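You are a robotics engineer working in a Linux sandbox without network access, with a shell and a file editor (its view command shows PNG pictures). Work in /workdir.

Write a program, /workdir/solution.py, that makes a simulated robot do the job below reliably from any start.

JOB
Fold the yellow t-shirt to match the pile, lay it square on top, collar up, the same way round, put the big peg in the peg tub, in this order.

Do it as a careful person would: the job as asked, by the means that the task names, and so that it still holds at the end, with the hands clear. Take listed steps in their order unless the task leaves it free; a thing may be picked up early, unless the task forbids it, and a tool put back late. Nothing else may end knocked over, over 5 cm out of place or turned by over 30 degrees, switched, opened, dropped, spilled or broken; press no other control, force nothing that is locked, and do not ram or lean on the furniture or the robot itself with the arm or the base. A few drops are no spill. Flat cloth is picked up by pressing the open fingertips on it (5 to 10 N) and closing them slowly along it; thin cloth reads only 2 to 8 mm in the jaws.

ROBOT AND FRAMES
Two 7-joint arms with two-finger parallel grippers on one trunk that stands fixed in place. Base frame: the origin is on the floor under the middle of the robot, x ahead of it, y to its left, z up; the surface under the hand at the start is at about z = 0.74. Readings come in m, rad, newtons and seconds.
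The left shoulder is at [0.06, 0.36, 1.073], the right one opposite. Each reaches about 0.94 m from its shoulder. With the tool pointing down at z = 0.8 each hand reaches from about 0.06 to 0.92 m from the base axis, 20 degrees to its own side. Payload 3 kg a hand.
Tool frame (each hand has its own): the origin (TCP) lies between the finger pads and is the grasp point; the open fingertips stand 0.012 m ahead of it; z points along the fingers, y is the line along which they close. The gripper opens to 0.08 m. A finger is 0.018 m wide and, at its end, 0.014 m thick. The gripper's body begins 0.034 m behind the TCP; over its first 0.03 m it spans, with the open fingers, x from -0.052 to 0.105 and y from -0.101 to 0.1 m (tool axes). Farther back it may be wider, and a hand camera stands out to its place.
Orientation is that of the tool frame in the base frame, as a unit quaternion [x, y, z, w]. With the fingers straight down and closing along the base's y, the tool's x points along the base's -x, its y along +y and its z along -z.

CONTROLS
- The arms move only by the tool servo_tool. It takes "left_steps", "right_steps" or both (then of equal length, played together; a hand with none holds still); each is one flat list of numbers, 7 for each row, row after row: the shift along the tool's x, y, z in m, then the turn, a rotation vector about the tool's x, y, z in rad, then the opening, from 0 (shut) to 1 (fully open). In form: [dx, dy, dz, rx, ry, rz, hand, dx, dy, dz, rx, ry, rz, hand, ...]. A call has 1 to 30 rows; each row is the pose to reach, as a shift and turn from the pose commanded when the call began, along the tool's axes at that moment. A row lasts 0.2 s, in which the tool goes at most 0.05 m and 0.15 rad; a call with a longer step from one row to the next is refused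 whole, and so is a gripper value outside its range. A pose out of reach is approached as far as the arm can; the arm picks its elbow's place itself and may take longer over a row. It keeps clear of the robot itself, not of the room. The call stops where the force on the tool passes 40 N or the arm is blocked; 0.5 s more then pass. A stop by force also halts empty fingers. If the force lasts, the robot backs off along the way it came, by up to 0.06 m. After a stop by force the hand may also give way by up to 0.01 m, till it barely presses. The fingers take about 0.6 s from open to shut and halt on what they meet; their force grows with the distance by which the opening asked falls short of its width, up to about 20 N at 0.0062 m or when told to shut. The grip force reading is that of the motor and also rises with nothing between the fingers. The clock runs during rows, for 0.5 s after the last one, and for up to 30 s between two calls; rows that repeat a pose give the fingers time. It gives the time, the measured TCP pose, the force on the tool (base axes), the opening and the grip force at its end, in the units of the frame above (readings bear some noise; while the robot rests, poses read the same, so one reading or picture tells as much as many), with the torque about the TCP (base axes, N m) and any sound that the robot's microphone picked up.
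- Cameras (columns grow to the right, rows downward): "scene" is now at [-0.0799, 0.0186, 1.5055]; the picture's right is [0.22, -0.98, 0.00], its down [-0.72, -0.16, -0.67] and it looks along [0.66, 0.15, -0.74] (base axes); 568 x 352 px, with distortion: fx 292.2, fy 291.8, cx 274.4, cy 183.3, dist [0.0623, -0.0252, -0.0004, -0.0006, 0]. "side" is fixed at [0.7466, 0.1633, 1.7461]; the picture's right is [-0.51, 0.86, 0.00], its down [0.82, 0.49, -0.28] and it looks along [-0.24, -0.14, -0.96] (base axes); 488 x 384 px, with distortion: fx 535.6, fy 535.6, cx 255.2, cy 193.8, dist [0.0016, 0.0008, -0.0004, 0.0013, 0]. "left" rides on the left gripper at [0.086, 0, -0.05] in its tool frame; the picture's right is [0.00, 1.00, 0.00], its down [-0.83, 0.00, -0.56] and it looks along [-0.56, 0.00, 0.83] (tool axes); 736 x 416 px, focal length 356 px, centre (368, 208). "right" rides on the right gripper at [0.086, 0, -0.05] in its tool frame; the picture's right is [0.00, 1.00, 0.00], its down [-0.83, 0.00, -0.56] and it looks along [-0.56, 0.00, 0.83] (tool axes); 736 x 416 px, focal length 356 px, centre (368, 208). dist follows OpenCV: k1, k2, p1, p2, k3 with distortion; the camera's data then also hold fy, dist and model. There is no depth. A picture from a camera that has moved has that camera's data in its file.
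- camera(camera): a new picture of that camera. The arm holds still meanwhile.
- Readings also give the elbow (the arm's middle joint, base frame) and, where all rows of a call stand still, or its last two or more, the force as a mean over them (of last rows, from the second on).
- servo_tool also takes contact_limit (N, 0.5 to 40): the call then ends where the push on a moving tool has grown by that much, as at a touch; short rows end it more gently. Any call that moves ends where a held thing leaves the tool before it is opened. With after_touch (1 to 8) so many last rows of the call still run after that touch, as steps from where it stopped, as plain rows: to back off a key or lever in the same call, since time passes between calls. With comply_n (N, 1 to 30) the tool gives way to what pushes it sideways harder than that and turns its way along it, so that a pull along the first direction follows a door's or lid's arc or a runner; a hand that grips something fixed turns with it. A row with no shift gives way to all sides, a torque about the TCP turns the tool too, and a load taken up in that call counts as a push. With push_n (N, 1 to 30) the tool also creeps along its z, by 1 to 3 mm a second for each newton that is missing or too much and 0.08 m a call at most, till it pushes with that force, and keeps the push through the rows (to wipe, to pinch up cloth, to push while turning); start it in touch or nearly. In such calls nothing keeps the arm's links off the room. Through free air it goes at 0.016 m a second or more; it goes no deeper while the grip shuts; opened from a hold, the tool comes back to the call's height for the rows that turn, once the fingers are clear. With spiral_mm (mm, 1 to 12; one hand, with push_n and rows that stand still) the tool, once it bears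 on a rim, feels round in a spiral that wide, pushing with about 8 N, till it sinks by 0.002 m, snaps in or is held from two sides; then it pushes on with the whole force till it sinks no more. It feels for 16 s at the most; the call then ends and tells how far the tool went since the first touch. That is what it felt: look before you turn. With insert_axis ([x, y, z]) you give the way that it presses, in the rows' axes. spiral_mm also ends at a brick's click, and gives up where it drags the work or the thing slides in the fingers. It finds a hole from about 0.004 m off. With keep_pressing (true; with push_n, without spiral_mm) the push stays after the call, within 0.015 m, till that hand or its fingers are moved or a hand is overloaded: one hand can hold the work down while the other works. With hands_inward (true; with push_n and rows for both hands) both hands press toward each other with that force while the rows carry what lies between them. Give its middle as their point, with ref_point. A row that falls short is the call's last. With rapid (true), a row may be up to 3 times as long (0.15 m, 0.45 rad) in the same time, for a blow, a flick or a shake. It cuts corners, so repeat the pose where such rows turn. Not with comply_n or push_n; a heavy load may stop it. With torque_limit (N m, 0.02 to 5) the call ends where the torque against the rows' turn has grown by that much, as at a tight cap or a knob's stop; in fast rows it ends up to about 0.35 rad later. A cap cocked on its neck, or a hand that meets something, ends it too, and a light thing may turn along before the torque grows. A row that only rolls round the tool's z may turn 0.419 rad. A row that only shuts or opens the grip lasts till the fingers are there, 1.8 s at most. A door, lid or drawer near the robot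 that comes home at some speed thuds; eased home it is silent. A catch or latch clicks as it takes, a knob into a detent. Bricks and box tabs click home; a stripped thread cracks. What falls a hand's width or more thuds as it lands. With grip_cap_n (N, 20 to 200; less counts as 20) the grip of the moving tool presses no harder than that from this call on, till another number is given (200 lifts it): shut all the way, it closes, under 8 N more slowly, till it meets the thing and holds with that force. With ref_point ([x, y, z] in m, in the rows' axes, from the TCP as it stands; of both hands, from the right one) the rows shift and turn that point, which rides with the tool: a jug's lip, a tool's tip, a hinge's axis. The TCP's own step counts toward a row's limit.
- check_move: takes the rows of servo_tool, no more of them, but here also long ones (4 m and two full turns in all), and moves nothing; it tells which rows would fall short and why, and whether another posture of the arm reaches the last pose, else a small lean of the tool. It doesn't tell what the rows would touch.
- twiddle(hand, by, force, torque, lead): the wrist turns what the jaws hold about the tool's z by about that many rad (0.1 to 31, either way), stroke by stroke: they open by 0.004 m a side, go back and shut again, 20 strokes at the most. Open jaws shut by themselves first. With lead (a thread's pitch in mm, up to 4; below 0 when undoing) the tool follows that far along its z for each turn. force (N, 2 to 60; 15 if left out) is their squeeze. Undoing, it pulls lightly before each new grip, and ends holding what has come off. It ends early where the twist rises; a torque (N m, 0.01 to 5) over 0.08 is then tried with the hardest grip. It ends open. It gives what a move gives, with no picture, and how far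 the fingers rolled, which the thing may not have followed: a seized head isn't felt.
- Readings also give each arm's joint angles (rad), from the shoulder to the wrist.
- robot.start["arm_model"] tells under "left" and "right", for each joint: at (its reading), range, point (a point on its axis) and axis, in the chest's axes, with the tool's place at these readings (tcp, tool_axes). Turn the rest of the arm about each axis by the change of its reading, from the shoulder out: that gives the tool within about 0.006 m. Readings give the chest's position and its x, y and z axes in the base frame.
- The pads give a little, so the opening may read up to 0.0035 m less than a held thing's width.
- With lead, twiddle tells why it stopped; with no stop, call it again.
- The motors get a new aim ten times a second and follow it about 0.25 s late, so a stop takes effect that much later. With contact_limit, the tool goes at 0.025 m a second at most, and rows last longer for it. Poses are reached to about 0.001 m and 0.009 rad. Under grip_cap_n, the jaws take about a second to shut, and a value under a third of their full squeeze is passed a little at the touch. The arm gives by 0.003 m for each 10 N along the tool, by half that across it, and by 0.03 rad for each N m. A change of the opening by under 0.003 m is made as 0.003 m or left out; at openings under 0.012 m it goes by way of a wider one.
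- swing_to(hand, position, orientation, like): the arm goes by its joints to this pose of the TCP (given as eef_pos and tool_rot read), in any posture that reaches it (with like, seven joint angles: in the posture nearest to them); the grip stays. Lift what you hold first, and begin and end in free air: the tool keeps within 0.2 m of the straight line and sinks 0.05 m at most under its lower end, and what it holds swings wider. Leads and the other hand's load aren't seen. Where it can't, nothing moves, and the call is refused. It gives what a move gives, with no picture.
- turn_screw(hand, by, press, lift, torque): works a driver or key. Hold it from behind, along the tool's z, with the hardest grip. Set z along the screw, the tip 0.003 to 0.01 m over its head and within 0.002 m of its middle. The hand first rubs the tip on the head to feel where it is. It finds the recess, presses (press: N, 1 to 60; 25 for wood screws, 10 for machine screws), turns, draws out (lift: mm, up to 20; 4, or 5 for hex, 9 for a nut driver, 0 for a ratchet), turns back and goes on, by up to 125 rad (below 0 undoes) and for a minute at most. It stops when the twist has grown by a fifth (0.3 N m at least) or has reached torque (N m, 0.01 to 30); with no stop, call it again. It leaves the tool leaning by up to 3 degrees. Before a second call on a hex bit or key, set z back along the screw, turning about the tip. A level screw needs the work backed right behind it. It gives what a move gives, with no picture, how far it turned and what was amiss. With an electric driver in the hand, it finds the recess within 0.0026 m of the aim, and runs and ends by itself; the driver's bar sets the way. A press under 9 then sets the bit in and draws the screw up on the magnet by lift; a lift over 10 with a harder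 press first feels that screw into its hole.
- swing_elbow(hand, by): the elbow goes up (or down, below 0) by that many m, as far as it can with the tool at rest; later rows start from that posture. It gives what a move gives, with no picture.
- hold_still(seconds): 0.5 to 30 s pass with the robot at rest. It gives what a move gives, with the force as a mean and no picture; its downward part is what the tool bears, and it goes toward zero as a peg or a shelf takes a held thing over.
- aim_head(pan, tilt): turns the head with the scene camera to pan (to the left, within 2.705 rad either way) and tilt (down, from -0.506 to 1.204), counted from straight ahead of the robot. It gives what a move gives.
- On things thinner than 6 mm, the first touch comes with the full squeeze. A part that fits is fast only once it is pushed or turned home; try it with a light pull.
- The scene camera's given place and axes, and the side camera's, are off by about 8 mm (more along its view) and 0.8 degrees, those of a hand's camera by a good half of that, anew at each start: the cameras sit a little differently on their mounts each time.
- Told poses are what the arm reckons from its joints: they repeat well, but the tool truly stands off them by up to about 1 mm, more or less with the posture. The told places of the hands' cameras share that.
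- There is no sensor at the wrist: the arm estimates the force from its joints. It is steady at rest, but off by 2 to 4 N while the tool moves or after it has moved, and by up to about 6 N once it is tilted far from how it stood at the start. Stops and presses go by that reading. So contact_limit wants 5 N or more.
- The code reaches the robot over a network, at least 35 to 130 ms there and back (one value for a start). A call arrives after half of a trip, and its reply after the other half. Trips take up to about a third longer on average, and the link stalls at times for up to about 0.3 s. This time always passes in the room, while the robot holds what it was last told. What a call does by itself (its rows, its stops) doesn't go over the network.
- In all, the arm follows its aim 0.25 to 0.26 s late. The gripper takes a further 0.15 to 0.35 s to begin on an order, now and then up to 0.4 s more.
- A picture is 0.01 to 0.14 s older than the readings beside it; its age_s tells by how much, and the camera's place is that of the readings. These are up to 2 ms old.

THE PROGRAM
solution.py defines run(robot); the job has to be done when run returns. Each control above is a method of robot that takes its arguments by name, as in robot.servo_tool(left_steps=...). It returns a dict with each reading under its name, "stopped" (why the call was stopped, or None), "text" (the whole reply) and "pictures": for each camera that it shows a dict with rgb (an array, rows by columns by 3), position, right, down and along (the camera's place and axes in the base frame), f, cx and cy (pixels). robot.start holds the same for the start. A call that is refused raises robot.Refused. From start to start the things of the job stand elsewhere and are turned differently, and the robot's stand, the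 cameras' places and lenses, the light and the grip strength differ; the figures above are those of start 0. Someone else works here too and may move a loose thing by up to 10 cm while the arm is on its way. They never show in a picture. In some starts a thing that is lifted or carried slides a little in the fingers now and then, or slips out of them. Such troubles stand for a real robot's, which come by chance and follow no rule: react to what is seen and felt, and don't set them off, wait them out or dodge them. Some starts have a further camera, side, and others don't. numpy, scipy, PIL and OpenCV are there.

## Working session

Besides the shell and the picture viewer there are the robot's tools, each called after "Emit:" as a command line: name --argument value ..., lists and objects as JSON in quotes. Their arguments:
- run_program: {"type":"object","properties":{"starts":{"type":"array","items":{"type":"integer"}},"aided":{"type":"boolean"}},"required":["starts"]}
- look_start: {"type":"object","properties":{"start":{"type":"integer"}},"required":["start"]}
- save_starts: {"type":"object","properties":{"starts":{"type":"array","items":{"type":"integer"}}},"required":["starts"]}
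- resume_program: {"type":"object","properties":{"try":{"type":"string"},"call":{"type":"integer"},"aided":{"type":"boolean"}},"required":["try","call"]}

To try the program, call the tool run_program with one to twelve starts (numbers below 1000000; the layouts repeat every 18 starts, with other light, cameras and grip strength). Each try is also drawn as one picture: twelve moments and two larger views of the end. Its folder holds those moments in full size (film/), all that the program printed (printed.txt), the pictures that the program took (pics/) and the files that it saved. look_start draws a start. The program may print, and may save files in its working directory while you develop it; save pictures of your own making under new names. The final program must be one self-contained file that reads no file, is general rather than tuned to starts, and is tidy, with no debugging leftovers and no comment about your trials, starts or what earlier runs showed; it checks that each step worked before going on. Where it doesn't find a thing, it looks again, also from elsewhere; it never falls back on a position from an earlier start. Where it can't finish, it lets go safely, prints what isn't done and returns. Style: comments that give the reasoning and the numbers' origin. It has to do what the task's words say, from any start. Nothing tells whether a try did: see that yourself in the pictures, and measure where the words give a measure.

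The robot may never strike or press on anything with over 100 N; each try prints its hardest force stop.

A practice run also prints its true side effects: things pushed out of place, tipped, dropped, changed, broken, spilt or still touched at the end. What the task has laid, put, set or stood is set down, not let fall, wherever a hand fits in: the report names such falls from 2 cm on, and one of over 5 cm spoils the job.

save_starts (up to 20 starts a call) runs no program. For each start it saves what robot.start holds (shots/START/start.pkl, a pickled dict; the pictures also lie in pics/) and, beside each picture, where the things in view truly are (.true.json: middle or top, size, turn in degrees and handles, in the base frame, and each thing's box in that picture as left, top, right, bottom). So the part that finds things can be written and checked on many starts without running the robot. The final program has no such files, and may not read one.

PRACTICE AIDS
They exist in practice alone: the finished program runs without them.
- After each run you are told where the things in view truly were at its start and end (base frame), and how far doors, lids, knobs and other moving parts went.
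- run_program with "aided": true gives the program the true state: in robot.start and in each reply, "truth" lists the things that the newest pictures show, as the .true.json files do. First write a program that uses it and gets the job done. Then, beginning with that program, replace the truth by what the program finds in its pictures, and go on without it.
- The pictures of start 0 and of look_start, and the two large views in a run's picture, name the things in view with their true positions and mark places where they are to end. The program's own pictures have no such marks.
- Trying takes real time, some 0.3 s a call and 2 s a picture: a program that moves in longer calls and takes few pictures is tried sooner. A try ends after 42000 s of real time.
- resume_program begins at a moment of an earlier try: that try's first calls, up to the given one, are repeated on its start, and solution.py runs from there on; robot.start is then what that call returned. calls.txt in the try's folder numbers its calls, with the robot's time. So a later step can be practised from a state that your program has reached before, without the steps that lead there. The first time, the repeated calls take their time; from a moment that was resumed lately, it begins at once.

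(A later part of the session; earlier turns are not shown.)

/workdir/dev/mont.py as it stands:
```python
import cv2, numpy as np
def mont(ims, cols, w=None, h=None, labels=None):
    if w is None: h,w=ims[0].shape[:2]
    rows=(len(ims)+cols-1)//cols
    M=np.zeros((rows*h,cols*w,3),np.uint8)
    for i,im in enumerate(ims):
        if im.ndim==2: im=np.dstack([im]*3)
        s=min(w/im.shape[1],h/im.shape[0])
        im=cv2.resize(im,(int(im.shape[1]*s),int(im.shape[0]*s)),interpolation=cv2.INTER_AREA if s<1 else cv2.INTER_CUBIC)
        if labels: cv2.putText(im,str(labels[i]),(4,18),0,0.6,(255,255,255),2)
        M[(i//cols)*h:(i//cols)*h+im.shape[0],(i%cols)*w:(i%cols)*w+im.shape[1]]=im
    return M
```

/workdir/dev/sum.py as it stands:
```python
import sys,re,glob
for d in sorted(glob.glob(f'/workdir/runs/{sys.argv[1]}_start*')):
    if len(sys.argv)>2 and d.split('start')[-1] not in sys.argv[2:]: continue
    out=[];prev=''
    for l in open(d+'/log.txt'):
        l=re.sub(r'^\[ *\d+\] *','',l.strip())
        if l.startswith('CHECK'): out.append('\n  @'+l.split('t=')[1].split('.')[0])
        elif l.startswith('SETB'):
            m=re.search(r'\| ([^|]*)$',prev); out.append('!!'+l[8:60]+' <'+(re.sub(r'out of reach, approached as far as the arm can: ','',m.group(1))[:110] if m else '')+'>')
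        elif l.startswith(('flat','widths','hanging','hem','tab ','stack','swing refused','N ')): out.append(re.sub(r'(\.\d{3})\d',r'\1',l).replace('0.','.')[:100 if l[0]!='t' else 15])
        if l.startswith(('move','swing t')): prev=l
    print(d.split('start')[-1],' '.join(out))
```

```bash
cd /workdir; sed -n 1,330p src/p3.py
```

```text
# ---------------------------------------------------------------- the job

LOOK_PITCH = 0.45       # leaning back by this, a hand's camera looks almost straight down
PEG_OPENING = 0.036     # 8 mm of play on either side of the peg
OUTWARD = {"left": -np.pi / 2, "right": np.pi / 2}      # cameras outside, so the hands can stand close


class Job:
    def __init__(self, robot):
        self.arms = Arms(robot)
        self.doubled = self.stacked = False
        self.folding = None     # once folding has begun: where the shirt should lie
        self.last, self.hem_lays = None, 0

    # ------------------------------------------------------------ looking

    def park(self, hand):
        """Out of the other hand's way and view."""
        place = np.array([0.42, SIDE[hand] * 0.45, 1.05])
        if np.linalg.norm(self.arms.pose(hand)[0] - place) > 0.02:
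            self.arms.swing(hand, place, tool(0))

    def view(self, hand, position, yaw=0.0):
        """A picture from above, with the jaws wide open so that they hide little."""
        self.arms.swing(hand, position, tool(yaw, -LOOK_PITCH * heading(yaw)))
        if self.arms.opening[hand] < WIDE:
            self.arms.work_jaws({hand: WIDE})
        return self.arms.picture(hand)

    def look(self, hand, xy, height=1.27):
        self.arms.rise(opening=WIDE)
        self.park("right" if hand == "left" else "left")
        return self.view(hand, at(xy, height))

    def survey(self):
        """Three views by each hand give its camera's mount, the table's edges and the pile."""
        self.arms.rise()
        views = {}
        for hand in HANDS:
            side = SIDE[hand]
            self.park("right" if hand == "left" else "left")
            # Half a turn shows the camera's sideways errors, a shift its height and roll.
            taken = [self.view(hand, (0.56, side * 0.25, 1.22), -side * np.pi),
                     self.view(hand, (0.58, side * 0.15, 1.20)),
                     self.view(hand, (0.50, side * 0.30, 1.27))]
            self.arms.mount[hand] = mount_error(taken)
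            views[hand] = [remounted(camera, self.arms.mount[hand]) for camera in taken]
        self.find_table([camera for hand in HANDS for camera in views[hand]])
        self.find_pile(views["right"][2])
        self.pile_face = self.height_of_top(views["right"][0], views["right"][2])
        self.pile_top = self.pile_face + 0.007      # the collar and the folds stand this much over the chest
        self.find_pile(views["right"][2], self.pile_face)
        self.half = self.pile_width / 2 + 0.004     # a fold's own thickness takes up 4 mm

    def find_table(self, cameras):
        bare = np.any([is_table(as_map(camera, TABLE_Z)) for camera in cameras], axis=0)
        found = patches(morph(bare, cv2.MORPH_OPEN, 0.02), 0.3)
        if not found:
            raise Setback("the table is not in sight")
        # Medians over lines, because grey things beside the table may join its patch here and there.
        x, y = np.where(found[0], GRID[..., 0], np.nan), np.where(found[0], GRID[..., 1], np.nan)
        columns, rows = found[0].sum(0) > 150, found[0].sum(1) > 400
        self.near = np.percentile(np.nanmin(x[:, columns], 0), 70)
        self.far = np.median(np.nanmax(x[:, columns], 0))
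        self.right_end, self.left_end = np.median(np.nanmin(y[rows], 1)), np.median(np.nanmax(y[rows], 1))
        note("table", self.near, self.far, self.right_end, self.left_end) #DEV

    def over_table(self, margin):
        """The map's cells over the table, or within `margin` of it."""
        x, y = GRID[..., 0], GRID[..., 1]
        return ((x > self.near - margin) & (x < self.far + margin)
                & (y > self.right_end - margin) & (y < self.left_end + margin))

    def cloths(self, image):
        return patches(morph(is_yellow(image) & self.over_table(0.04), cv2.MORPH_OPEN, 0.004), 0.01)

    def find_pile(self, camera, top=TABLE_Z + 0.04):
        """The pile is the yellow rectangle with a print."""
        image = as_map(camera, top)
        for cloth in self.cloths(image):
            frame, length, width = fit_box(cloth)
            printed = find_print(image, cloth)
            if area(cloth) > 0.85 * length * width and length < 0.3 and area(printed) > 0.0002:
                self.pile, self.pile_length, self.pile_width = frame, length, width
                self.pile_print = GRID[patches(morph(printed, cv2.MORPH_CLOSE, 0.004), 0)[0]].mean(0)
                self.pile_edge = GRID[cloth][:, 1].max()
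                note("pile", frame.origin, np.degrees(bearing(frame.along)), length, width, top, "print", frame.local(self.pile_print), area(printed)) #DEV
                return
        raise Setback("the pile is not in sight")

    def height_of_top(self, first, second):
        """The height at which two views of the pile's middle agree best."""
        u, v = self.pile.local(GRID)
        middle = GRID[(np.abs(u) < 0.08) & (np.abs(v) < 0.05)][None]

        def green(camera, z):
            pixel = to_pixel(camera, middle, z).astype(np.float32)
            return cv2.remap(camera["rgb"], pixel[..., 0], pixel[..., 1], cv2.INTER_LINEAR)[0, :, 1]

        return max(TABLE_Z + np.arange(0.01, 0.12, 0.001),
                   key=lambda z: np.corrcoef(green(first, z), green(second, z))[0, 1])

    def on_pile(self, xy, margin):
        u, v = self.pile.local(xy)
        return (np.abs(u) < self.pile_length / 2 + margin) & (np.abs(v) < self.pile_width / 2 + margin)

    def see_shirt(self):
        """The loose shirt's map and mask, seen by the left hand."""
        for xy in ((0.54, 0.22), (0.60, 0.05), (0.48, 0.42)):
            image = as_map(self.look("left", xy), TABLE_Z + 0.005)
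            image[self.on_pile(GRID, 0.012)] = 1
            # What is left of the pile here, by perspective, is a sliver; the shirt covers 0.03 m2 or more.
            found = [c for c in self.cloths(image) if area(morph(c, cv2.MORPH_OPEN, 0.025)) > 0.006]
            if found:
                return image, found[0]
        raise Setback("the shirt is not in sight")

    # ------------------------------------------------------------ handling cloth

    def approach(self, spots, opening, surface):
        """Brings the open hands low over their spots. A swing may graze the other arm, so it ends well apart."""
        arms = self.arms
        hover = {h: at(xy, surface + 0.14) for h, (xy, _, _) in spots.items()}
        ways = {h: [(at(xy, surface + 0.045), rotation, opening)] for h, (xy, rotation, _) in spots.items()}
        if len(spots) == 2:
            left, right = spots["left"][0], spots["right"][0]
            if right[1] > max(0.15, left[1] - 0.08) and right[0] < left[0] - 0.15:
                # The right hand has to slip in under the left forearm, which stays high till then.
                hover = {"left": at(left, 0.95), "right": np.array([right[0], 0.0, 0.88])}
                ways["left"][:0] = [(None, None, opening), (None,)]
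                ways["right"][:0] = [((right[0], 0.12, 0.80), None, opening), (at(right, 0.795),)]
            else:
                for hand in HANDS:
                    hover[hand][1] += SIDE[hand] * max(0.26 - np.linalg.norm(left - right), 0) / 2
        for hand, (_, rotation, _) in spots.items():
            arms.swing(hand, hover[hand], rotation)
        arms.move(ways, 0.025)

    def pinch(self, spots, opening, surface=TABLE_Z):
        """Takes the cloth at spots = {hand: (xy, rotation, the way further into the cloth)}."""
        arms = self.arms
        self.approach(spots, opening, surface)
        for deeper in (0, 0.005, 0.012):
            todo = {h: xy + deeper * inward for h, (xy, _, inward) in spots.items() if not arms.holds(h)}
            if deeper:
                arms.work_jaws(dict.fromkeys(todo, opening + deeper))
                arms.move({h: [(at(arms.pose(h)[0], surface + 0.035),), (at(xy, surface + 0.035),)] for h, xy in todo.items()})
            # Down to 8 mm over the surface, feeling for anything thick; then 7 mm more, which
            # presses two layers with 5 N and four with 10 N.
            touched = arms.move({h: [(at(xy, surface + FINGERTIP + 0.008),)] for h, xy in todo.items()},
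                                contact_limit=12)
            heights = {h: arms.pose(h)[0][2] - 0.004 if touched else surface + FINGERTIP + 0.001 for h in todo}
            arms.work_jaws(dict.fromkeys(todo, 0), heights=heights, grip_cap_n=20)
            # On a thick bunch the jaws may stall with a weak grip; a second bite firms it.
            weak = [h for h in todo if arms.holds(h) and arms.now[h + "_gripper_force"] < 12]
            if weak:
                arms.work_jaws(dict.fromkeys(weak, 0.013), count=2)
                arms.work_jaws(dict.fromkeys(weak, 0))
            # A poor bite shows on lifting by 1 cm, which leaves the cloth where it is.
            arms.move({h: [(at(arms.pose(h)[0], heights[h] + 0.012),)] * 2 for h in todo})
            if all(arms.holds(h) for h in spots):
                return
        raise Setback("the fingers did not catch the cloth")

    def release(self, hands, onward=np.zeros(2)):
        """Opens a little and leaves slantwise, which tips the pinched edge over that way."""
        arms = self.arms
        arms.work_jaws(dict.fromkeys(hands, 0.024), count=3)
        arms.move({h: [(arms.pose(h)[0] + at(0.008 * k * onward, 0.02 * k * k),) for k in (0.5, 1, 1.5)]
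                   for h in hands})

    def side_by_side(self, stations, spacing, yaw=0.0):
        """Ways for both hands, `spacing` apart across yaw, through stations (xy, z) of their middle."""
        ways = {}
        for hand in HANDS:
            outward = SIDE[hand] * across(heading(yaw))
            ways[hand] = []
            for xy, z in stations:
                place, lean = at(xy + spacing / 2 * outward, z), np.zeros(2)
                if spacing < 0.2:
                    # The wrists lean apart; not the right one on the table, as its camera may be over the pile.
                    # In the air they also stay 0.42 m ahead, so that the left arm clears the trunk.
                    apart = 0.2 if hand == "left" else np.interp(z, (0.772, 0.805), (0, 0.2))
                    lean = -apart * outward - np.interp(z, (0.82, 0.94), (0, 1)) * max(0.42 - xy[0], 0) / 0.21 * AHEAD
                ways[hand].append((place, tool_at(hand, place, yaw + OUTWARD[hand], lean=lean)))
        return ways

    def pinch_side_by_side(self, frame, u, v, spacing, opening, inward, surface=TABLE_Z):
        """Both hands pinch level with each other, closing along the frame. Gives their u after it."""
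        ways = self.side_by_side([(frame.place(u, v), surface + FINGERTIP)], spacing, bearing(frame.along))
        self.pinch({h: (way[0][0][:2], way[0][1], inward * frame.along) for h, way in ways.items()}, opening, surface)
        return frame.local(np.mean([self.arms.pose(h)[0][:2] for h in HANDS], axis=0))[0]

    def let_go(self):
        """After a setback: cloth still in hand is lowered onto the free part of the table, not dropped."""
        arms = self.arms
        held = [h for h in HANDS if arms.holds(h)]
        try:
            if held and max(arms.pose(h)[0][2] for h in held) > TABLE_Z + 0.05:
                middle = np.mean([arms.pose(h)[0] for h in held], axis=0)
                shift = np.array([0.5, 0.2]) - middle[:2]
                high = 1.3 if self.on_pile(middle[:2], 0.12) else max(middle[2], 0.9)
                for hand in set(HANDS) - set(held):
                    arms.move({hand: [(at(arms.pose(hand)[0], max(arms.pose(hand)[0][2], 0.92)), None, WIDE)]})
                    self.park(hand)
                arms.move({h: [(at(arms.pose(h)[0], high),), (at(arms.pose(h)[0][:2] + shift, high),),
                               (at(arms.pose(h)[0][:2] + shift, 0.86),)] for h in held})
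                arms.move({h: [(at(arms.pose(h)[0], TABLE_Z + 0.04),)] for h in held}, contact_limit=8)
        except Setback:
            pass
        try:
            arms.work_jaws({h: max(arms.opening[h], 0.035) for h in HANDS})
            arms.rise()
        except Setback:
            pass

    # ------------------------------------------------------------ spreading the shirt

    def lane(self):
        """Where the flat shirt is to lie: the x of its collar's tips and the y of its middle.

        The left hand needs 0.32 m from its shoulder, and the right sleeve reaches 0.25 m toward the pile.
        """
        return max(self.near + 0.012, 0.34), max(self.pile_edge + 0.27, 0.19)

    def draw_out(self, cloth, corner, inward):
        """The left hand lifts the shirt by a corner and lays it in a line; the right takes the far end."""
        arms, middle = self.arms, GRID[cloth].mean(0)
        spot = corner + 0.006 * inward      # a small bite: a deeper one catches the layers above as well
        self.pinch({"left": (spot, tool_at("left", spot, easy_yaw("left", spot, bearing(inward)), True), inward)}, 0.024)
        x = np.clip(middle[0], self.near + 0.22, max(0.54, self.near + 0.22))
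        y = max(self.pile_edge + 0.07, -0.04)
        # The shirt hangs 0.5 m at most. Sinking at 45 degrees lays it down without piling it up.
        arms.carry({"left": [(at(spot, 0.95),), ((x, y, 1.31), tool(OUTWARD["left"])), ((x, y + 0.08, 1.23),),
                             ((x, y + 0.30, 1.03),), ((x, y + 0.46, 0.86),)]})
        arms.swing("right", (x, y - 0.04, 1.02), tool(OUTWARD["right"], -0.15 * LEFT))
        image = as_map(arms.picture("right"), TABLE_Z + 0.008)
        image[self.on_pile(GRID, 0.012)] = 1
        lines = [c for c in self.cloths(image) if GRID[c][:, 1].max() > y + 0.2]
        if not lines:
            raise Setback("the end of the shirt is not in sight")
        line, edge = lines[0], outline(lines[0])
        if edge[:, 1].min() > y + 0.14:
            # It has not fallen open. With this corner laid out clear of the rest, the next bite is a clean one.
            arms.carry({"left": [((x, y + 0.55, 0.765),)]})
            self.release(["left"])
            raise Setback("the shirt did not fall open")
        end = line & (GRID[..., 1] < edge[:, 1].min() + 0.1)
        # The other sleeve is a tab too narrow for a 0.13 m disc. It lies on the collar's
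        # side of the line, which is the far one unless the near one has the clearly larger tab.
        tabs, beyond = end & ~morph(line, cv2.MORPH_OPEN, 0.065), GRID[..., 0] > GRID[end][:, 0].mean()
        side = -1 if area(tabs & ~beyond) > 1.7 * area(tabs & beyond) else 1
        tip = edge[np.argmax(edge @ [0.5 * side, -1])]
        spot = spot_within(line, tip, 0.015)
        note("tab", side, area(tabs & ~beyond), area(tabs & beyond), tip, spot) #DEV
        self.pinch({"right": (spot, tool_at("right", spot, OUTWARD["right"]), LEFT)}, 0.04)
        return min(SLEEVE_SPAN, np.linalg.norm(arms.pose("left")[0] - arms.pose("right")[0]) + 0.03)

    def lay_by_sleeves(self, span):
        """Hung from both sleeves the body falls flat; laid toward the robot it leaves the hem in the open."""
        x, y = max(self.near + 0.05, 0.39), self.lane()[1]
        self.arms.carry(self.side_by_side([((x + 0.24, y), 1.0), ((x + 0.34, y), 1.13), ((x + 0.28, y), 1.07),
                                           ((x + 0.08, y), 0.83), ((x, y), 0.765)], span))
        self.release(HANDS)

    def lay_by_hem(self, cloth, hem, width):
        """Hung from the hem the shoulders fall open too; laid away from the robot it is flat."""
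        corners = [spot_within(cloth, hem.place(-0.014, s * (width / 2 - 0.016)), 0.01) for s in (1, -1)]
        corners.sort(key=lambda xy: -xy[1])
        inward = unit(corners[1] - corners[0])
        self.pinch({hand: (xy, tool_at(hand, xy, bearing(SIDE[hand] * inward)), -hem.along)
                    for hand, xy in zip(HANDS, corners)}, 0.034)
        x, y = self.lane()
        # The collar lands 0.04 m early, with the hands going forward, so that its tips are dragged out flat.
        self.arms.carry(self.side_by_side([((x + 0.24, y), 0.97), ((x, y), 1.21), ((x - 0.08, y), 1.21),
                                           ((x - 0.03, y), 1.17), ((x + 0.10, y), 1.06), ((x + 0.34, y), 0.83),
                                           ((x + 0.42, y), 0.768)], np.linalg.norm(corners[0] - corners[1])))
        self.release(HANDS, AHEAD)

    def lies_flat(self, cloth, hem, width):
        if hem.along[0] < 0.95 or width < 0.95 * BODY_WIDTH:
            return False
        tips, middle, misfit = find_collar(cloth, hem)
        note("flat?", hem.origin, np.degrees(bearing(hem.along)), width, "collar", tips, middle, misfit) #DEV
        return -tips > SHIRT_LENGTH - 0.015 and abs(middle) < 0.02 and misfit < 0.0055

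    def lay_by_apex(self, cloth):
        """If one hand had a corner of the hem, the free sleeve is now the apex of a triangle, on that
        hand's side. That hand takes the apex, the other its sleeve again."""
        corners = {h: farthest_corner(cloth, SIDE[h] * LEFT - 0.5 * AHEAD, 0) for h in HANDS}
        apex = farthest_corner(cloth, AHEAD, 0.5)
        corners[min(HANDS, key=lambda h: abs(corners[h][0][1] - apex[0][1]))] = apex
        spots = {h: spot_within(cloth, xy, 0.012) for h, (xy, _) in corners.items()}
        self.pinch({h: (xy, tool_at(h, xy, easy_yaw(h, xy, bearing(corners[h][1])), True), corners[h][1])
                    for h, xy in spots.items()}, 0.034)
        self.lay_by_sleeves(min(SLEEVE_SPAN, np.linalg.norm(spots["left"] - spots["right"]) + 0.06))

    def spread_further(self, image, cloth):
        """One step toward a flat shirt, or the first fold if it is flat."""
        hem, width = find_hem(cloth) or (None, 0)
        face_up = hem is not None and area(find_print(image, cloth) & (hem.local(GRID)[0] > -0.28)) > 0.0002
        last, self.last = self.last, None
        if hem and not face_up and self.lies_flat(cloth, hem, width):
            self.fold_right(cloth, hem)
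        elif hem and not face_up and hem.along[0] > 0.6 and self.hem_lays < 3:
            self.hem_lays += 1
            self.lay_by_hem(cloth, hem, width)
        elif last == "sleeves" and not hem:
            self.lay_by_apex(cloth)
        else:
            # What sticks out farthest is a sleeve or a corner of the hem. Face up, the
            # hands have to change sleeves.
            toward = hem.left * -1.0 - 0.3 * hem.along if face_up else 0.15 * LEFT
            self.hem_lays = 0
            self.lay_by_sleeves(self.draw_out(cloth, *farthest_corner(cloth, toward)))
            self.last = "sleeves"

    # ------------------------------------------------------------ folding

    def fold_side(self, cloth, frame, side, line, slide=0.0):
        """Turns one side over along v = line, the left hand at the hem and the right at the sleeve.

        With `slide` the hands first draw the whole shirt that far outward.
        """
        arms, out, yaw = self.arms, side * frame.left, bearing(frame.along)
        # On the left side the right wrist has to pass under the left forearm, which is higher nearer the robot.
        leans = {"left": np.zeros(2), "right": 0.22 * frame.along * (side > 0)}
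        spots = {}
```

```bash
cd /workdir; sed -n 330,630p src/p3.py
```

```text
        spots = {}
        for hand, u in (("left", -0.022), ("right", -0.335)):
            # Closing across the edge takes a narrow ridge and leaves no lump.
            xy = frame.place(u, side_edge(cloth, frame, u, side) - side * 0.012)
            spots[hand] = (xy, tool_at(hand, xy, yaw, True, leans[hand]), -out)
        self.pinch(spots, 0.028)

        def arc(hand, height, duck):
            start = arms.pose(hand)[0][:2]
            # The inner finger has drawn the shirt 0.012 m outward, and the fold forms halfway along the travel.
            radius = side * (frame.local(start)[1] - line) - 0.012
            hinge, stations, first = start + (slide - radius) * out, [], 0.35
            if slide and self.on_pile(start + slide * out, 0.03):
                high = self.pile_top + FINGERTIP + 0.011        # the fingers pass over the pile
                stations = [(start + 0.01 * out, high - 0.01, 0), (start + (slide - 0.012) * out, high, 0)]
                hinge, radius, first = hinge + 0.01 * out, radius - 0.01, 1.3
            elif slide:     # the gripper's body just clears the pile and the tub
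                stations, first = [(start + 0.01 * out, 0.768, 0), (start + (slide - 0.003) * out, 0.768, 0)], 0.6
            for t in np.linspace(first, np.pi, 8):
                slack = 1 - 0.1 * abs(np.sin(2 * t))
                stations.append((hinge + slack * radius * np.cos(t) * out,
                                 TABLE_Z + 0.014 + slack * min(radius, height) * np.sin(t) + 0.008 * t / np.pi,
                                 duck * np.sin(t) if hand == "right" else 0))
            return [(at(xy, z), Rotation.from_rotvec([roll, 0, 0]) * tool_at(hand, xy, yaw, True, leans[hand]))
                    for xy, z, roll in stations]

        choices = [{h: arc(h, *shape) for h in HANDS} for shape in ((0.08, 0), (0.07, 0.3), (0.05, 0.4))]
        arms.carry(next((ways for ways in choices if arms.can_move(ways)), choices[-1]), 0.03)
        self.release(HANDS, -out)

    def fold_right(self, cloth, hem):
        tips, collar, _ = find_collar(cloth, hem)
        frame = Frame(hem.origin, hem.origin - hem.place(tips, collar))
        # The right hand reaches the left sleeve only with the shirt's middle at y = 0.12 or less, and less farther ahead.
        goal = min(np.clip(self.pile_edge + 0.17, 0.09, 0.12), 0.51 - frame.origin[0] / 2)
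        slide = max(frame.place(-0.3, 0)[1] - goal, 0.03)
        self.folding = Frame(frame.place(0, -slide), frame.along)
        self.fold_side(cloth, frame, -1, -self.half, slide)

    def fold_further(self, image, cloth):
        """The next fold, or the way onto the pile. False if the shirt is not fit for any of these."""
        if self.doubled:
            return self.stack(image, cloth)
        right, left = (folded_edge(cloth, self.folding, side) for side in (-1, 1))
        if right is None:
            return False
        frame = Frame(right.place(0, self.half), right.along)
        widths = np.array([side_edge(cloth, frame, u, 1) + self.half for u in (-0.03, -0.2, -0.38)])
        tips, collar, misfit = find_collar(cloth, frame)
        note("widths", widths, "collar", tips, collar, misfit, "yaw", np.degrees(bearing(frame.along))) #DEV
        if -tips < SHIRT_LENGTH - 0.02:
            return False
        if np.all(np.abs(widths[:2] - self.half - BODY_WIDTH / 2) < 0.025):
            # An error of the first fold is shared between the width and the collar's place.
            self.fold_side(cloth, frame, 1, self.half + np.clip(collar, -0.007, 0.007))
            return True
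        if left is None or np.abs(widths - self.pile_width - 0.004).max() > 0.022:
            return False
        self.fold_across(cloth, Frame((left.origin + right.origin) / 2, left.along + right.along))
        return True

    def fold_across(self, cloth, frame):
        """Carries the shoulders over onto the hem, which brings the chest to the top and the collar ahead."""
        arms, yaw, opening = self.arms, bearing(frame.along), 0.032
        tips = find_collar(cloth, frame)[0]
        left, right = (side_edge(cloth, frame, tips + 0.045, side) for side in (1, -1))
        v, spacing = (left + right) / 2, max(left - right - 0.042, 0.125)
        u = np.mean([collar_edge(cloth, frame, v + s * spacing / 2) for s in (1, -1)]) + 0.019
        u = self.pinch_side_by_side(frame, u, v, spacing, opening, 1)
        # The strip is first drawn back till its hem is in easy reach. The collar's tips,
        # ahead of the fingers by what these have gathered, end 0.015 m beyond the hem.
        hem = min(0.73 - frame.origin[0], 0)
        start, end = u + hem, hem + 0.015 - (u + opening / 2 - tips)
        note("N across", hem, start, end, v, spacing) #DEV
        stations = [(frame.place(u - 0.01, v), 0.768), (frame.place(start, v), 0.768)]
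        for t in np.linspace(np.pi / 8, np.pi, 8):
            radius = (end - start) / 2 * (1 - 0.15 * abs(np.sin(2 * t)))
            stations.append((frame.place((start + end) / 2 - radius * np.cos(t), v * (1 - t / np.pi)),
                             0.76 + 0.01 * t / np.pi + 0.9 * radius * np.sin(t)))
        arms.carry(self.side_by_side(stations, spacing + 0.004, yaw), 0.03)
        self.doubled = True
        # The gathered end lies folded back on the chest; the open fingers comb it forward.
        arms.work_jaws(dict.fromkeys(HANDS, 0.024), count=3)
        arms.move(self.side_by_side([(frame.place(end + 0.055, 0), 0.77), (frame.place(end + 0.075, 0), 0.81)],
                                    spacing + 0.004, yaw), 0.012)

    # ------------------------------------------------------------ onto the pile

    def stack(self, image, cloth):
        arms, opening = self.arms, 0.04
        frame, length, width = fit_square(cloth, self.folding.along)
        note("N pack", frame.origin, np.degrees(bearing(frame.along)), length, width, area(cloth) / length / width) #DEV
        if length > 0.26 or width > 0.22:
            return False
        self.find_pile(self.look("right", self.pile.origin + 0.04 * AHEAD, 1.2), self.pile_face)
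        back, spacing = Frame(frame.origin, -frame.along), width - 0.04
        u = -np.mean([collar_edge(cloth, back, s * spacing / 2) for s in (1, -1)]) - 0.022
        u = self.pinch_side_by_side(frame, u, 0, spacing, opening, -1)
        self.carry_to_pile(frame, u, u + length / 2, spacing)
        self.release(HANDS, self.pile.along)
        self.stacked = True
        self.look("right", self.pile.origin + 0.04 * AHEAD, 1.15)
        return True

    def carry_to_pile(self, frame, u, hang, spacing):
        arms, pile, top = self.arms, self.pile, self.pile_top
        high = top + hang + 0.05
        arms.carry(self.side_by_side([(frame.place(u - 0.02, 0), 0.84), (frame.place(u - 0.07, 0), 0.75 + hang),
                                      (frame.place(u - 0.07, 0), high)], spacing, bearing(frame.along)), 0.03)
        peek(self) #DEV
        land, yaw = u + 0.005 - hang, bearing(pile.along)
        arms.carry(self.side_by_side([(pile.place(land + 0.12, 0), high)] + [(pile.place(land, 0), high)] * 5,
                                     spacing, yaw), 0.03)
        stations = []
        for t in np.linspace(0, np.pi / 2, 7):
            slack = 1 - 0.1 * np.sin(2 * t)
            stations.append((pile.place(land + hang * np.sin(t) * slack, 0), top + 0.025 + (hang - 0.025) * np.cos(t) * slack))
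        arms.carry(self.side_by_side(stations, spacing, yaw), 0.025)

    # ------------------------------------------------------------ the peg

    def see_peg_and_tub(self):
        """Looks from above, and from further places till both are found."""
        self.peg = self.tub = None
        for hand, xy in (("right", (0.62, -0.24)), ("right", (0.58, -0.42)), ("right", (0.62, -0.05)),
                         ("left", (0.60, 0.20))):
            camera = self.look(hand, xy, 1.22)
            self.peg = self.peg or find_peg(camera, self.over_table(0))
            self.tub = find_tub(camera, self.over_table(0.02)) if self.tub is None else self.tub
            if self.peg and self.tub is not None:
                note("peg", self.peg.origin, np.degrees(bearing(self.peg.along)), "tub", self.tub) #DEV
                return
        raise Setback("the peg is not in sight" if self.peg is None else "the tub is not in sight")

    def peg_in_tub(self):
        return np.linalg.norm(self.peg.origin - self.tub) < TUB_RADIUS - 0.015

    def clear_pose(self, hand, xy, yaws, stack_top, floor=TABLE_Z):
        """The most upright pose with the fingers round a peg at xy and the hand clear of pile and tub, or None."""
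        body, fingers = hand_hull(PEG_OPENING)
        out, options = xy - SHOULDER[hand], []
        for yaw in yaws:
            awkward = abs(easy_yaw(hand, xy, yaw) - yaw + 1) % (2 * np.pi) > 2
            for lean in [np.zeros(2)] + [size * heading(yaw + k * np.pi / 8)
                                         for size in (0.1, 0.2, 0.3, 0.45, 0.6) for k in range(16)]:
                rotation = tool(yaw, lean)
                roll = abs(rotation.as_matrix()[2, 1])      # both fingers have to get down beside the peg
                if roll > 0.22 or np.linalg.norm(out) > 0.795 + 0.17 * lean @ unit(out):
                    continue
                # The fingertips stay 5 mm over the floor, their lowest corner 1 mm.
                position = at(xy, floor + max(FINGERTIP + 0.005, 0.001 - rotation.apply(fingers)[:, 2].min()))
                points = position + rotation.apply(body if floor > TABLE_Z else np.vstack([body, fingers]))
                by_tub = np.linalg.norm(points[:, :2] - self.tub, axis=1) < TUB_RADIUS + 0.012
                under = np.where(self.on_pile(points[:, :2], 0.025), stack_top, np.where(by_tub, TUB_RIM, 0))
                room = min((points[:, 2] - under).min(), points[:len(body), 2].min() - TABLE_Z - 0.01)
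                if room > 0:
                    cost = np.linalg.norm(lean) + 2 * roll + 0.3 * awkward - 40 * min(room, 0.006)
                    options.append((cost, position, rotation))
        for _, position, rotation in sorted(options, key=lambda option: option[0])[:8]:
            if self.arms.posture(hand, position, rotation)[1] < 0.002:
                return position, rotation
        return None

    def grip_pose(self, hand, stack_top):
        yaw = bearing(self.peg.along)
        return self.clear_pose(hand, self.peg.origin, (yaw, yaw + np.pi), stack_top)

    def take_peg(self, hand, stack_top):
        """Grips the peg. It is looked at again from close by, as it may have been moved meanwhile."""
        arms = self.arms
        for attempt in range(4):
            pose = self.grip_pose(hand, stack_top)
            if pose is None:
                raise Setback("there is no room for the hand at the peg")
            position, rotation = pose
            if attempt == 0:
                arms.rise()
                self.park("left" if hand == "right" else "right")
            if attempt == 0 or (arms.pose(hand)[1].inv() * rotation).magnitude() > 1:
                arms.rise()
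                arms.swing(hand, at(position, 0.90), rotation)
            arms.move({hand: [(at(position, 0.85), rotation, 0.05)]})
            aimed, self.peg = self.peg, find_peg(arms.picture(hand), self.over_table(0))
            if self.peg is None:
                raise Setback("the peg is no longer where it was")
            note("peg close", self.peg.origin, np.degrees(bearing(self.peg.along))) #DEV
            if np.linalg.norm(self.peg.origin - aimed.origin) < 0.008 and abs(self.peg.along @ aimed.along) > 0.99:
                break
        else:
            raise Setback("the peg does not lie still")
        position = at(self.peg.origin, position[2])
        arms.move({hand: [(at(position, max(position[2] + 0.045, stack_top - 0.02)), None, PEG_OPENING)]}, 0.025)
        arms.move({hand: [(position,)]}, contact_limit=6)
        if arms.pose(hand)[0][2] > position[2] + 0.006:
            raise Setback("the hand met something on its way to the peg")
        arms.work_jaws({hand: 0}, count=7, grip_cap_n=20)
        if not 0.008 < arms.gap(hand) < 0.028:
            raise Setback("the fingers missed the peg")

    def set_down(self, hand, position):
        """Lowers the held peg till it stands, and leaves straight up with the jaws just open enough."""
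        arms = self.arms
        arms.move({hand: [(position - [0, 0, 0.002],)]}, contact_limit=6)
        if arms.pose(hand)[0][2] > position[2] + 0.015:
            raise Setback("the peg met something on its way down")
        arms.work_jaws({hand: arms.gap(hand) + 0.014})
        arms.rise()

    def peg_aside(self, hand, stack_top):
        """Moves the peg to the nearest place out of the shirt's way where the hand will get at it later."""
        places = GRID[::10, ::10][self.over_table(-0.07)[::10, ::10]]
        places = places[(places[:, 1] < -0.1) & ~self.on_pile(places, 0.13)
                        & (np.linalg.norm(places - self.tub, axis=1) > TUB_RADIUS + 0.1)
                        & (np.linalg.norm(places - SHOULDER["right"], axis=1) < 0.74)]
        places = sorted(places, key=lambda xy: np.linalg.norm(xy - self.peg.origin))
        self.take_peg(hand, stack_top)
        arms = self.arms
        position, rotation = arms.pose(hand)
        yaw = bearing(-rotation.apply([1, 0, 0]))
        for xy in places[:40]:
            goal = self.clear_pose(hand, xy, yaw + np.array([0, 0.6, -0.6, 1.2, -1.2]), self.pile_top + SHIRT_THICKNESS)
            if goal:
                break
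        else:
            goal = position, rotation
        note("aside to", goal[0]) #DEV
        high = max(stack_top, TUB_RIM) - 0.01
        arms.carry({hand: [(at(position, high),), (at(goal[0], high), goal[1])]}, 0.03)
        self.set_down(hand, goal[0])

    def clear_peg(self):
        """The peg must neither lie under the shirt nor be shut in by the finished pile."""
        for _ in range(4):
            try:
                self.see_peg_and_tub()
                in_lane = self.peg.origin[1] + PEG_LENGTH / 2 * abs(self.peg.along[1]) > -0.03
                if self.peg_in_tub() or not in_lane and self.grip_pose("right", self.pile_top + SHIRT_THICKNESS):
                    return
                self.peg_aside("right" if self.grip_pose("right", self.pile_top) else "left", self.pile_top)
            except Setback as why:
                note("SETBACK", why) #DEV
                self.let_go()

    def peg_to_tub(self):
        arms, stack_top = self.arms, self.pile_top + SHIRT_THICKNESS
        self.see_peg_and_tub()
        if self.peg_in_tub():
            return True
        if not self.grip_pose("right", stack_top):
            self.peg_aside("left", stack_top)
            return False
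        self.take_peg("right", stack_top)
        arms.carry({"right": [(at(arms.pose("right")[0], 0.83),)]}, 0.025)
        for _ in range(3):
            yaw = bearing(-arms.pose("right")[1].apply([1, 0, 0]))
            yaws = sorted(np.arange(-1.2, 3.2, 0.2) + bearing(self.tub - SHOULDER["right"]), key=lambda a: abs(a - yaw))
            goal = self.clear_pose("right", self.tub, yaws, stack_top, TUB_FLOOR)
            if goal is None:
                raise Setback("there is no room for the hand at the tub")
            arms.carry({"right": self.turning_way(at(goal[0], 0.84), goal[1])}, 0.03)
            aimed, self.tub = self.tub, find_tub(arms.picture("right"), self.over_table(0.02))
            note("tub close", self.tub if self.tub is not None else None) #DEV
            if self.tub is None or np.linalg.norm(self.tub - aimed) < 0.01:
                break
        self.set_down("right", goal[0])
        return False

    def turning_way(self, position, rotation):
        """The right hand's way to a pose, turning through the middle of the wrist's range."""
        start, turned = self.arms.pose("right")
        middle = bearing(position[:2] - SHOULDER["right"]) + np.pi / 4
        offs = [(bearing(-r.apply([1, 0, 0])) - middle + np.pi) % (2 * np.pi) - np.pi for r in (turned, rotation)]
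        return [((start + position) / 2, tool_at("right", (start + position) / 2, middle + np.mean(offs))), (position, rotation)]


def run(robot):
    job = Job(robot)
    job.survey()
    job.clear_peg()
    for _ in range(10):
        try:
            image, cloth = job.see_shirt()
            checkpoint(job, "step") #DEV
            if not (job.folding and job.fold_further(image, cloth)):
                job.folding, job.doubled = None, False
                job.spread_further(image, cloth)
        except Setback as why:
            note("SETBACK", why) #DEV
            job.let_go()
        if job.stacked:
            break
    for _ in range(6):
        try:
            if job.peg_to_tub():
                break
        except Setback as why:
            note("SETBACK", why) #DEV
            job.let_go()
```

```bash
cd /workdir; python3 dev/sum.py 029 2>&1 | cut -c1-220 | head -150; cat dev/fin.py; cat dev/lg.sh; cat dev/lib2.py
```

```text
558 
  @40 hem score .004 tab 1 .004 .004 
  @90 hem score .001 flat? [.694 .149] -4.000 .318 collar -.295 -.043 .003 
  @134 hem score .001 flat? [.782 .186] -1.000 .316 collar -.437 .007 .003 
  @163 widths [.266 .260 .283] collar -.439 -.013 .003 yaw -5.121 
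  @205 widths [.185 .181 .182] collar -.440 -.007 .002 yaw -4.006 N across -.053 -.456 -.089 .003 .139 
  @251 N pack [.631 .082] -3.731 .212 .195 .917
559 
  @35 hem score .004 tab 1 .002 .004 
  @80 hem score .001 flat? [.706 .165] -2.000 .319 collar -.315 -.045 .004 
  @112 hem score .001 flat? [.781 .191] -1.000 .318 collar -.439 .009 .003 
  @139 widths [.263 .259 .282] collar -.438 -.007 .003 yaw -5.386 
  @170 widths [.186 .180 .182] collar -.437 -.001 .002 yaw -6.232 N across -.058 -.458 -.095 .000 .139 
  @202 N pack [.625 .078] -5.332 .210 .186 .984
561 
  @41 hem score .004 tab 1 .001 .002 
  @90 hem score .001 flat? [.705 .164] -2.000 .320 collar -.318 -.045 .004 
  @123 hem score .001 flat? [.781 .190] -2.000 .319 collar -.437 .001 .003 
  @153 widths [.249 .250 .263] collar -.439 -.007 .003 yaw -3.084 
  @188 widths [.185 .173 .170] collar -.439 -.001 .002 yaw -2.816 N across -.056 -.462 -.089 .002 .128 
  @220 N pack [.631 .091] .000 .218 .190 .921
563 
  @39 hem score .004 tab 1 .001 .001 
  @80 hem score .001 flat? [.715 .171] -3.000 .319 collar -.320 -.045 .003 
  @123 hem score .001 flat? [.804 .185] .000 .318 collar -.433 -.005 .002 
  @153 widths [.273 .271 .289] collar -.437 .005 .002 yaw -.631 !!a move was stopped: stopped in row 2 (right hand): t <stopped in row 2 (right hand): the held thing left the tool; the commanded pose is now the> 
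  @181 widths [.274 .270 .284] collar -.435 .005 .002 yaw -1.250 
  @213 widths [.203 .200 .196] collar -.438 .005 .002 yaw -1.763 N across -.084 -.483 -.123 .001 .156 
  @252 N pack [.647 .106] -11.309 .220 .205 .913 swing refused !!CRASH  999, in __init__ < right hand row 1 (row 1: the arm is stretched; short by 0.025 m and 0.122 rad)>
566 
  @38 hem score .004 tab 1 .000 .000 
  @80 hem score .004 
  @112 hem score .004 tab 1 .005 .006 
  @157 hem score .004 
  @187 hem score .004 !!a move was stopped: stopped in row 3 (left hand): th <stopped in row 3 (left hand): the force on the tool passed its limit at 51 N (the readings> 
  @205 hem score .004 !!a move was stopped: stopped in row 5 (left hand): th <stopped in row 5 (left hand): the force on the tool passed its limit at 50 N (the readings> 
  @223 hem score .004 !!a move was stopped: stopped in row 5 (left hand): th <stopped in row 5 (left hand): the force on the tool passed its limit at 51 N (the readings> 
  @241 hem score .004 tab 1 .002 .002 
  @290 hem score .001 flat? [.702 .176] .000 .316 collar -.309 -.019 .004 
  @322 hem score .000 flat? [.782 .189] -1.000 .314 collar -.434 .005 .002
567 
  @64 hem score .004 tab 1 .003 .002 
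  @108 hem score .001 flat? [.704 .168] -5.000 .320 collar -.314 -.027 .004 
  @145 hem score .001 flat? [.778 .204] .000 .316 collar -.434 .011 .002 
  @178 widths [.265 .266 .267] collar -.436 .007 .002 yaw -2.188 
  @210 widths [.209 .205 .203] collar -.440 .009 .002 yaw -2.083 N across -.058 -.458 -.097 .001 .158 
  @242 N pack [.634 .105] .000 .220 .218 .922
568 
  @61 hem score .004 tab 1 .001 .004 
  @108 hem score .001 flat? [.701 .186] -3.000 .318 collar -.315 -.021 .004 
  @142 hem score .001 flat? [.778 .205] -1.000 .318 collar -.433 .005 .002 
  @173 widths [.269 .268 .280] collar -.434 .005 .002 yaw -1.670 
  @217 widths [.203 .192 .181] collar -.439 .009 .002 yaw -4.190 N across -.046 -.451 -.078 .001 .138 
  @248 N pack [.636 .104] .000 .220 .204 .924
569 
  @40 hem score .004 tab -1 .001 .00 
  @80 hem score .004 
  @108 hem score .001 flat? [.699 .197] 1.000 .317 collar -.317 -.011 .004 
  @140 hem score .001 flat? [.784 .187] .000 .318 collar -.436 -.001 .002 
  @169 widths [.259 .259 .280] collar -.440 -.003 .002 yaw -2.388 
  @210 widths [.182 .182 .184] collar -.438 .005 .002 yaw -1.406 N across -.063 -.467 -.098 .001 .140 
  @251 N pack [.627 .087] -.000 .214 .190 .962
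570 
  @41 hem score .004 tab 1 .001 .005 
  @87 hem score .001 flat? [.707 .172] -2.000 .320 collar -.324 -.029 .003 
  @127 hem score .001 flat? [.783 .189] -1.000 .319 collar -.441 .005 .002 
  @165 widths [.255 .252 .272] collar -.440 -.015 .002 yaw -3.376 
  @197 widths [.186 .181 .178] collar -.441 -.011 .002 yaw -2.220 N across -.057 -.463 -.093 .001 .134 
  @240 N pack [.663 .110] -11.712 .219 .204 .875
573 
  @63 hem score .004 tab 1 .003 .002 
  @118 hem score .004 
  @154 hem score .004 tab -1 .004 .00 
  @202 hem score .001 flat? [.711 .165] -4.000 .315 collar -.307 -.045 .003 
  @240 hem score .001 flat? [.776 .186] -2.000 .313 collar -.432 -.001 .003 
  @273 widths [.257 .251 .257] collar -.435 -.013 .002 yaw -2.689 
  @312 widths [.183 .183 .181] collar -.438 -.011 .003 yaw -1.950 N across -.050 -.452 -.085 .000 .134 
  @357 N pack [.626 .092] -4.085 .206 .191 .963
574 
  @38 hem score .004 tab -1 .001 .00 
  @85 hem score .004 
  @117 hem score .001 flat? [.698 .198] .000 .320 collar -.313 -.039 .004 
  @154 hem score .000 flat? [.782 .188] 1.000 .317 collar -.434 .007 .003 
  @196 widths [.257 .259 .274] collar -.438 -.007 .002 yaw -2.258 
  @227 widths [.176 .180 .179] collar -.440 -.001 .002 yaw -.867 N across -.067 -.474 -.101 -.001 .136 
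  @259 N pack [.651 .097] -13.495 .216 .191 .938
575 
  @35 hem score .004 tab 1 .001 .003 
  @81 hem score .001 flat? [.700 .170] -5.000 .318 collar -.309 -.027 .004 
  @115 hem score .001 flat? [.803 .206] 1.000 .318 collar -.432 .005 .002 
  @144 widths [.267 .270 .280] collar -.435 .015 .002 yaw .539 
  @183 widths [.197 .193 .184] collar -.437 .011 .003 yaw -1.470 N across -.080 -.482 -.115 -.000 .138 
  @219 N pack [.661 .128] -7.594 .228 .204 .888 swing refused !!the right hand fell short of its goal < right hand row 1 (row 1: the arm is stretched; short by 0.031 m and 0.122 rad)>
exec(open('/workdir/dev/lib2.py').read())
# per run: the package on the table, and the finished pile
ims=[]
for d in sorted(glob.glob(f'/workdir/runs/{sys.argv[1]}_start*')):
    d=os.path.basename(d); st=d.split('start')[1]
    if len(sys.argv)>2 and st not in sys.argv[2:]: continue
    T=things(int(st))['folded yellow t-shirt']; p=T['c']; TP=timed_pics(d); tp=None
    for l in open(f'/workdir/runs/{d}/log.txt'):
        if 'CHECKPOINT' in l: t=float(l.split('t=')[1])
        if 'N pack' in l: tp=t; q=[float(x) for x in l.split('N pack [')[1].split(']')[0].split()]
    if tp is None: ims+=[np.zeros((280,280,3),np.uint8)]*2; continue
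    im=hi(load(min(TP,key=lambda f:abs(f[0]-tp))[1]),q[0]-.14,q[0]+.14,q[1]-.14,q[1]+.14,0.001,0.752).copy(); cv2.putText(im,st,(3,16),0,0.55,(255,0,0),2); ims.append(im)
    C=[load(f) for t,f in TP if t>tp and 'right' in f]; C=[c for c in C if c['position'][2]>1.1 and np.linalg.norm(c['position'][:2]-p[:2])<0.1]
    if len(C)<2: ims.append(im*0); continue
    im=hi(C[-1] if C[-1]['position'][2]<1.25 else C[1],p[0]-0.14,p[0]+0.14,p[1]-0.14,p[1]+0.14,0.001,0.795).copy()
    fr=Frame(p[:2],heading(np.radians(T['yaw']+90)))
    cv2.polylines(im,[np.array([((p[:2]+0.14-fr.place(a*.1145,b*.0945))/0.001)[::-1] for a,b in((1,1),(1,-1),(-1,-1),(-1,1))]).astype(int)],True,(255,255,255),1)
    ims.append(im)
save('a',mont(ims,6,250,250))
#!/bin/bash
# lg.sh run from to : compact log
grep -v "   T \[\|TRUTH" /workdir/runs/$1/log.txt | sed -e 's/^\[ *[0-9]*\] *//' -e 's/  */ /g' -e 's/\[ /[/g' -e 's/ \]/]/g' | awk -v a=$2 -v b=$3 '{if (match($0,/t=[0-9.]+/)) t=substr($0,RSTART+2,RLENGTH-2)+0; if (t>=a && t<=b) print}' | cut -c1-${4:-260}
import json,glob,os,sys,pickle,time
sys.path.insert(0,'/workdir/dev')
from mont import mont
def note(*a): print('   ',*a)
for _p in ('p1','p2','p3'):
    if os.path.exists(f'/workdir/src/{_p}.py'): exec(open(f'/workdir/src/{_p}.py').read())
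def load(f):
    c=json.load(open(f[:-4]+'.json')); c={k:(np.array(v) if isinstance(v,list) else v) for k,v in c.items()}
    c['rgb']=cv2.imread(f)[...,::-1].copy(); return c
def save(name,im): cv2.imwrite('/workdir/pics/'+name+'.jpg',np.clip(im,0,255).astype(np.uint8)[...,::-1],[1,90])
def pics(run,cam=''): return [f for f in sorted(glob.glob(f'/workdir/runs/{run}/pics/*{cam}.png')) if '/000_' not in f]
def px(xy): return tuple(((MAP_CORNER-np.asarray(xy)[:2])/CELL)[::-1].round().astype(int).tolist())
def crop(im,x0=0.18,x1=0.85,y0=-0.15,y1=0.75):
    (c0,r0),(c1,r1)=px([x1,y1]),px([x0,y0]); return np.clip(im[max(r0,0):r1,max(c0,0):c1],0,255).astype(np.uint8)
def hi(c,x0,x1,y0,y1,res=0.001,z=0.744):
    xs=np.arange(x1,x0,-res); ys=np.arange(y1,y0,-res); Y,X=np.meshgrid(ys,xs)
    uv=to_pixel(c,np.dstack([X,Y]),z).astype(np.float32)
    return cv2.remap(c['rgb'],uv[...,0],uv[...,1],cv2.INTER_CUBIC)
def things(st):
    T={}
    for f in glob.glob(f'/workdir/shots/{st%18}/pics/*.true.json'):
        j=json.load(open(f)); j=j['things'] if isinstance(j,dict) else j
        for t in j:
            c=t.get('centre') or t.get('top')
            if (t['name'] not in T or c[2]>T[t['name']]['c'][2]): T[t['name']]=dict(t,c=np.array(c))
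    return T
def timed_pics(run):
    ts=[float(l.split()[1]) for l in open(f'/workdir/runs/{run}/calls.txt') if l.split()[-1]=='camera']; P=pics(run)
    return list(zip(ts[-len(P):],P))
```

```bash
cd /workdir; python3 dev/fin.py 029; ls runs/029_start558 runs/029_start558/pics | head -80
```

```text
runs/029_start558:
calls.txt
film
film.png
log.txt
pics
printed.txt
solution.py
state.pkl

runs/029_start558/pics:
000_left.json
000_left.png
000_right.json
000_right.png
000_scene.json
000_scene.png
000_side.json
000_side.png
004_left.json
004_left.png
007_left.json
007_left.png
009_left.json
009_left.png
013_right.json
013_right.png
016_right.json
016_right.png
018_right.json
018_right.png
021_right.json
021_right.png
025_left.json
025_left.png
036_right.json
036_right.png
055_left.json
055_left.png
077_left.json
077_left.png
097_left.json
097_left.png
119_left.json
119_left.png
137_left.json
137_left.png
141_right.json
141_right.png
152_scene.json
152_scene.png
161_right.json
161_right.png
163_right.json
163_right.png
166_right.json
166_right.png
173_right.json
173_right.png
180_right.json
180_right.png
```

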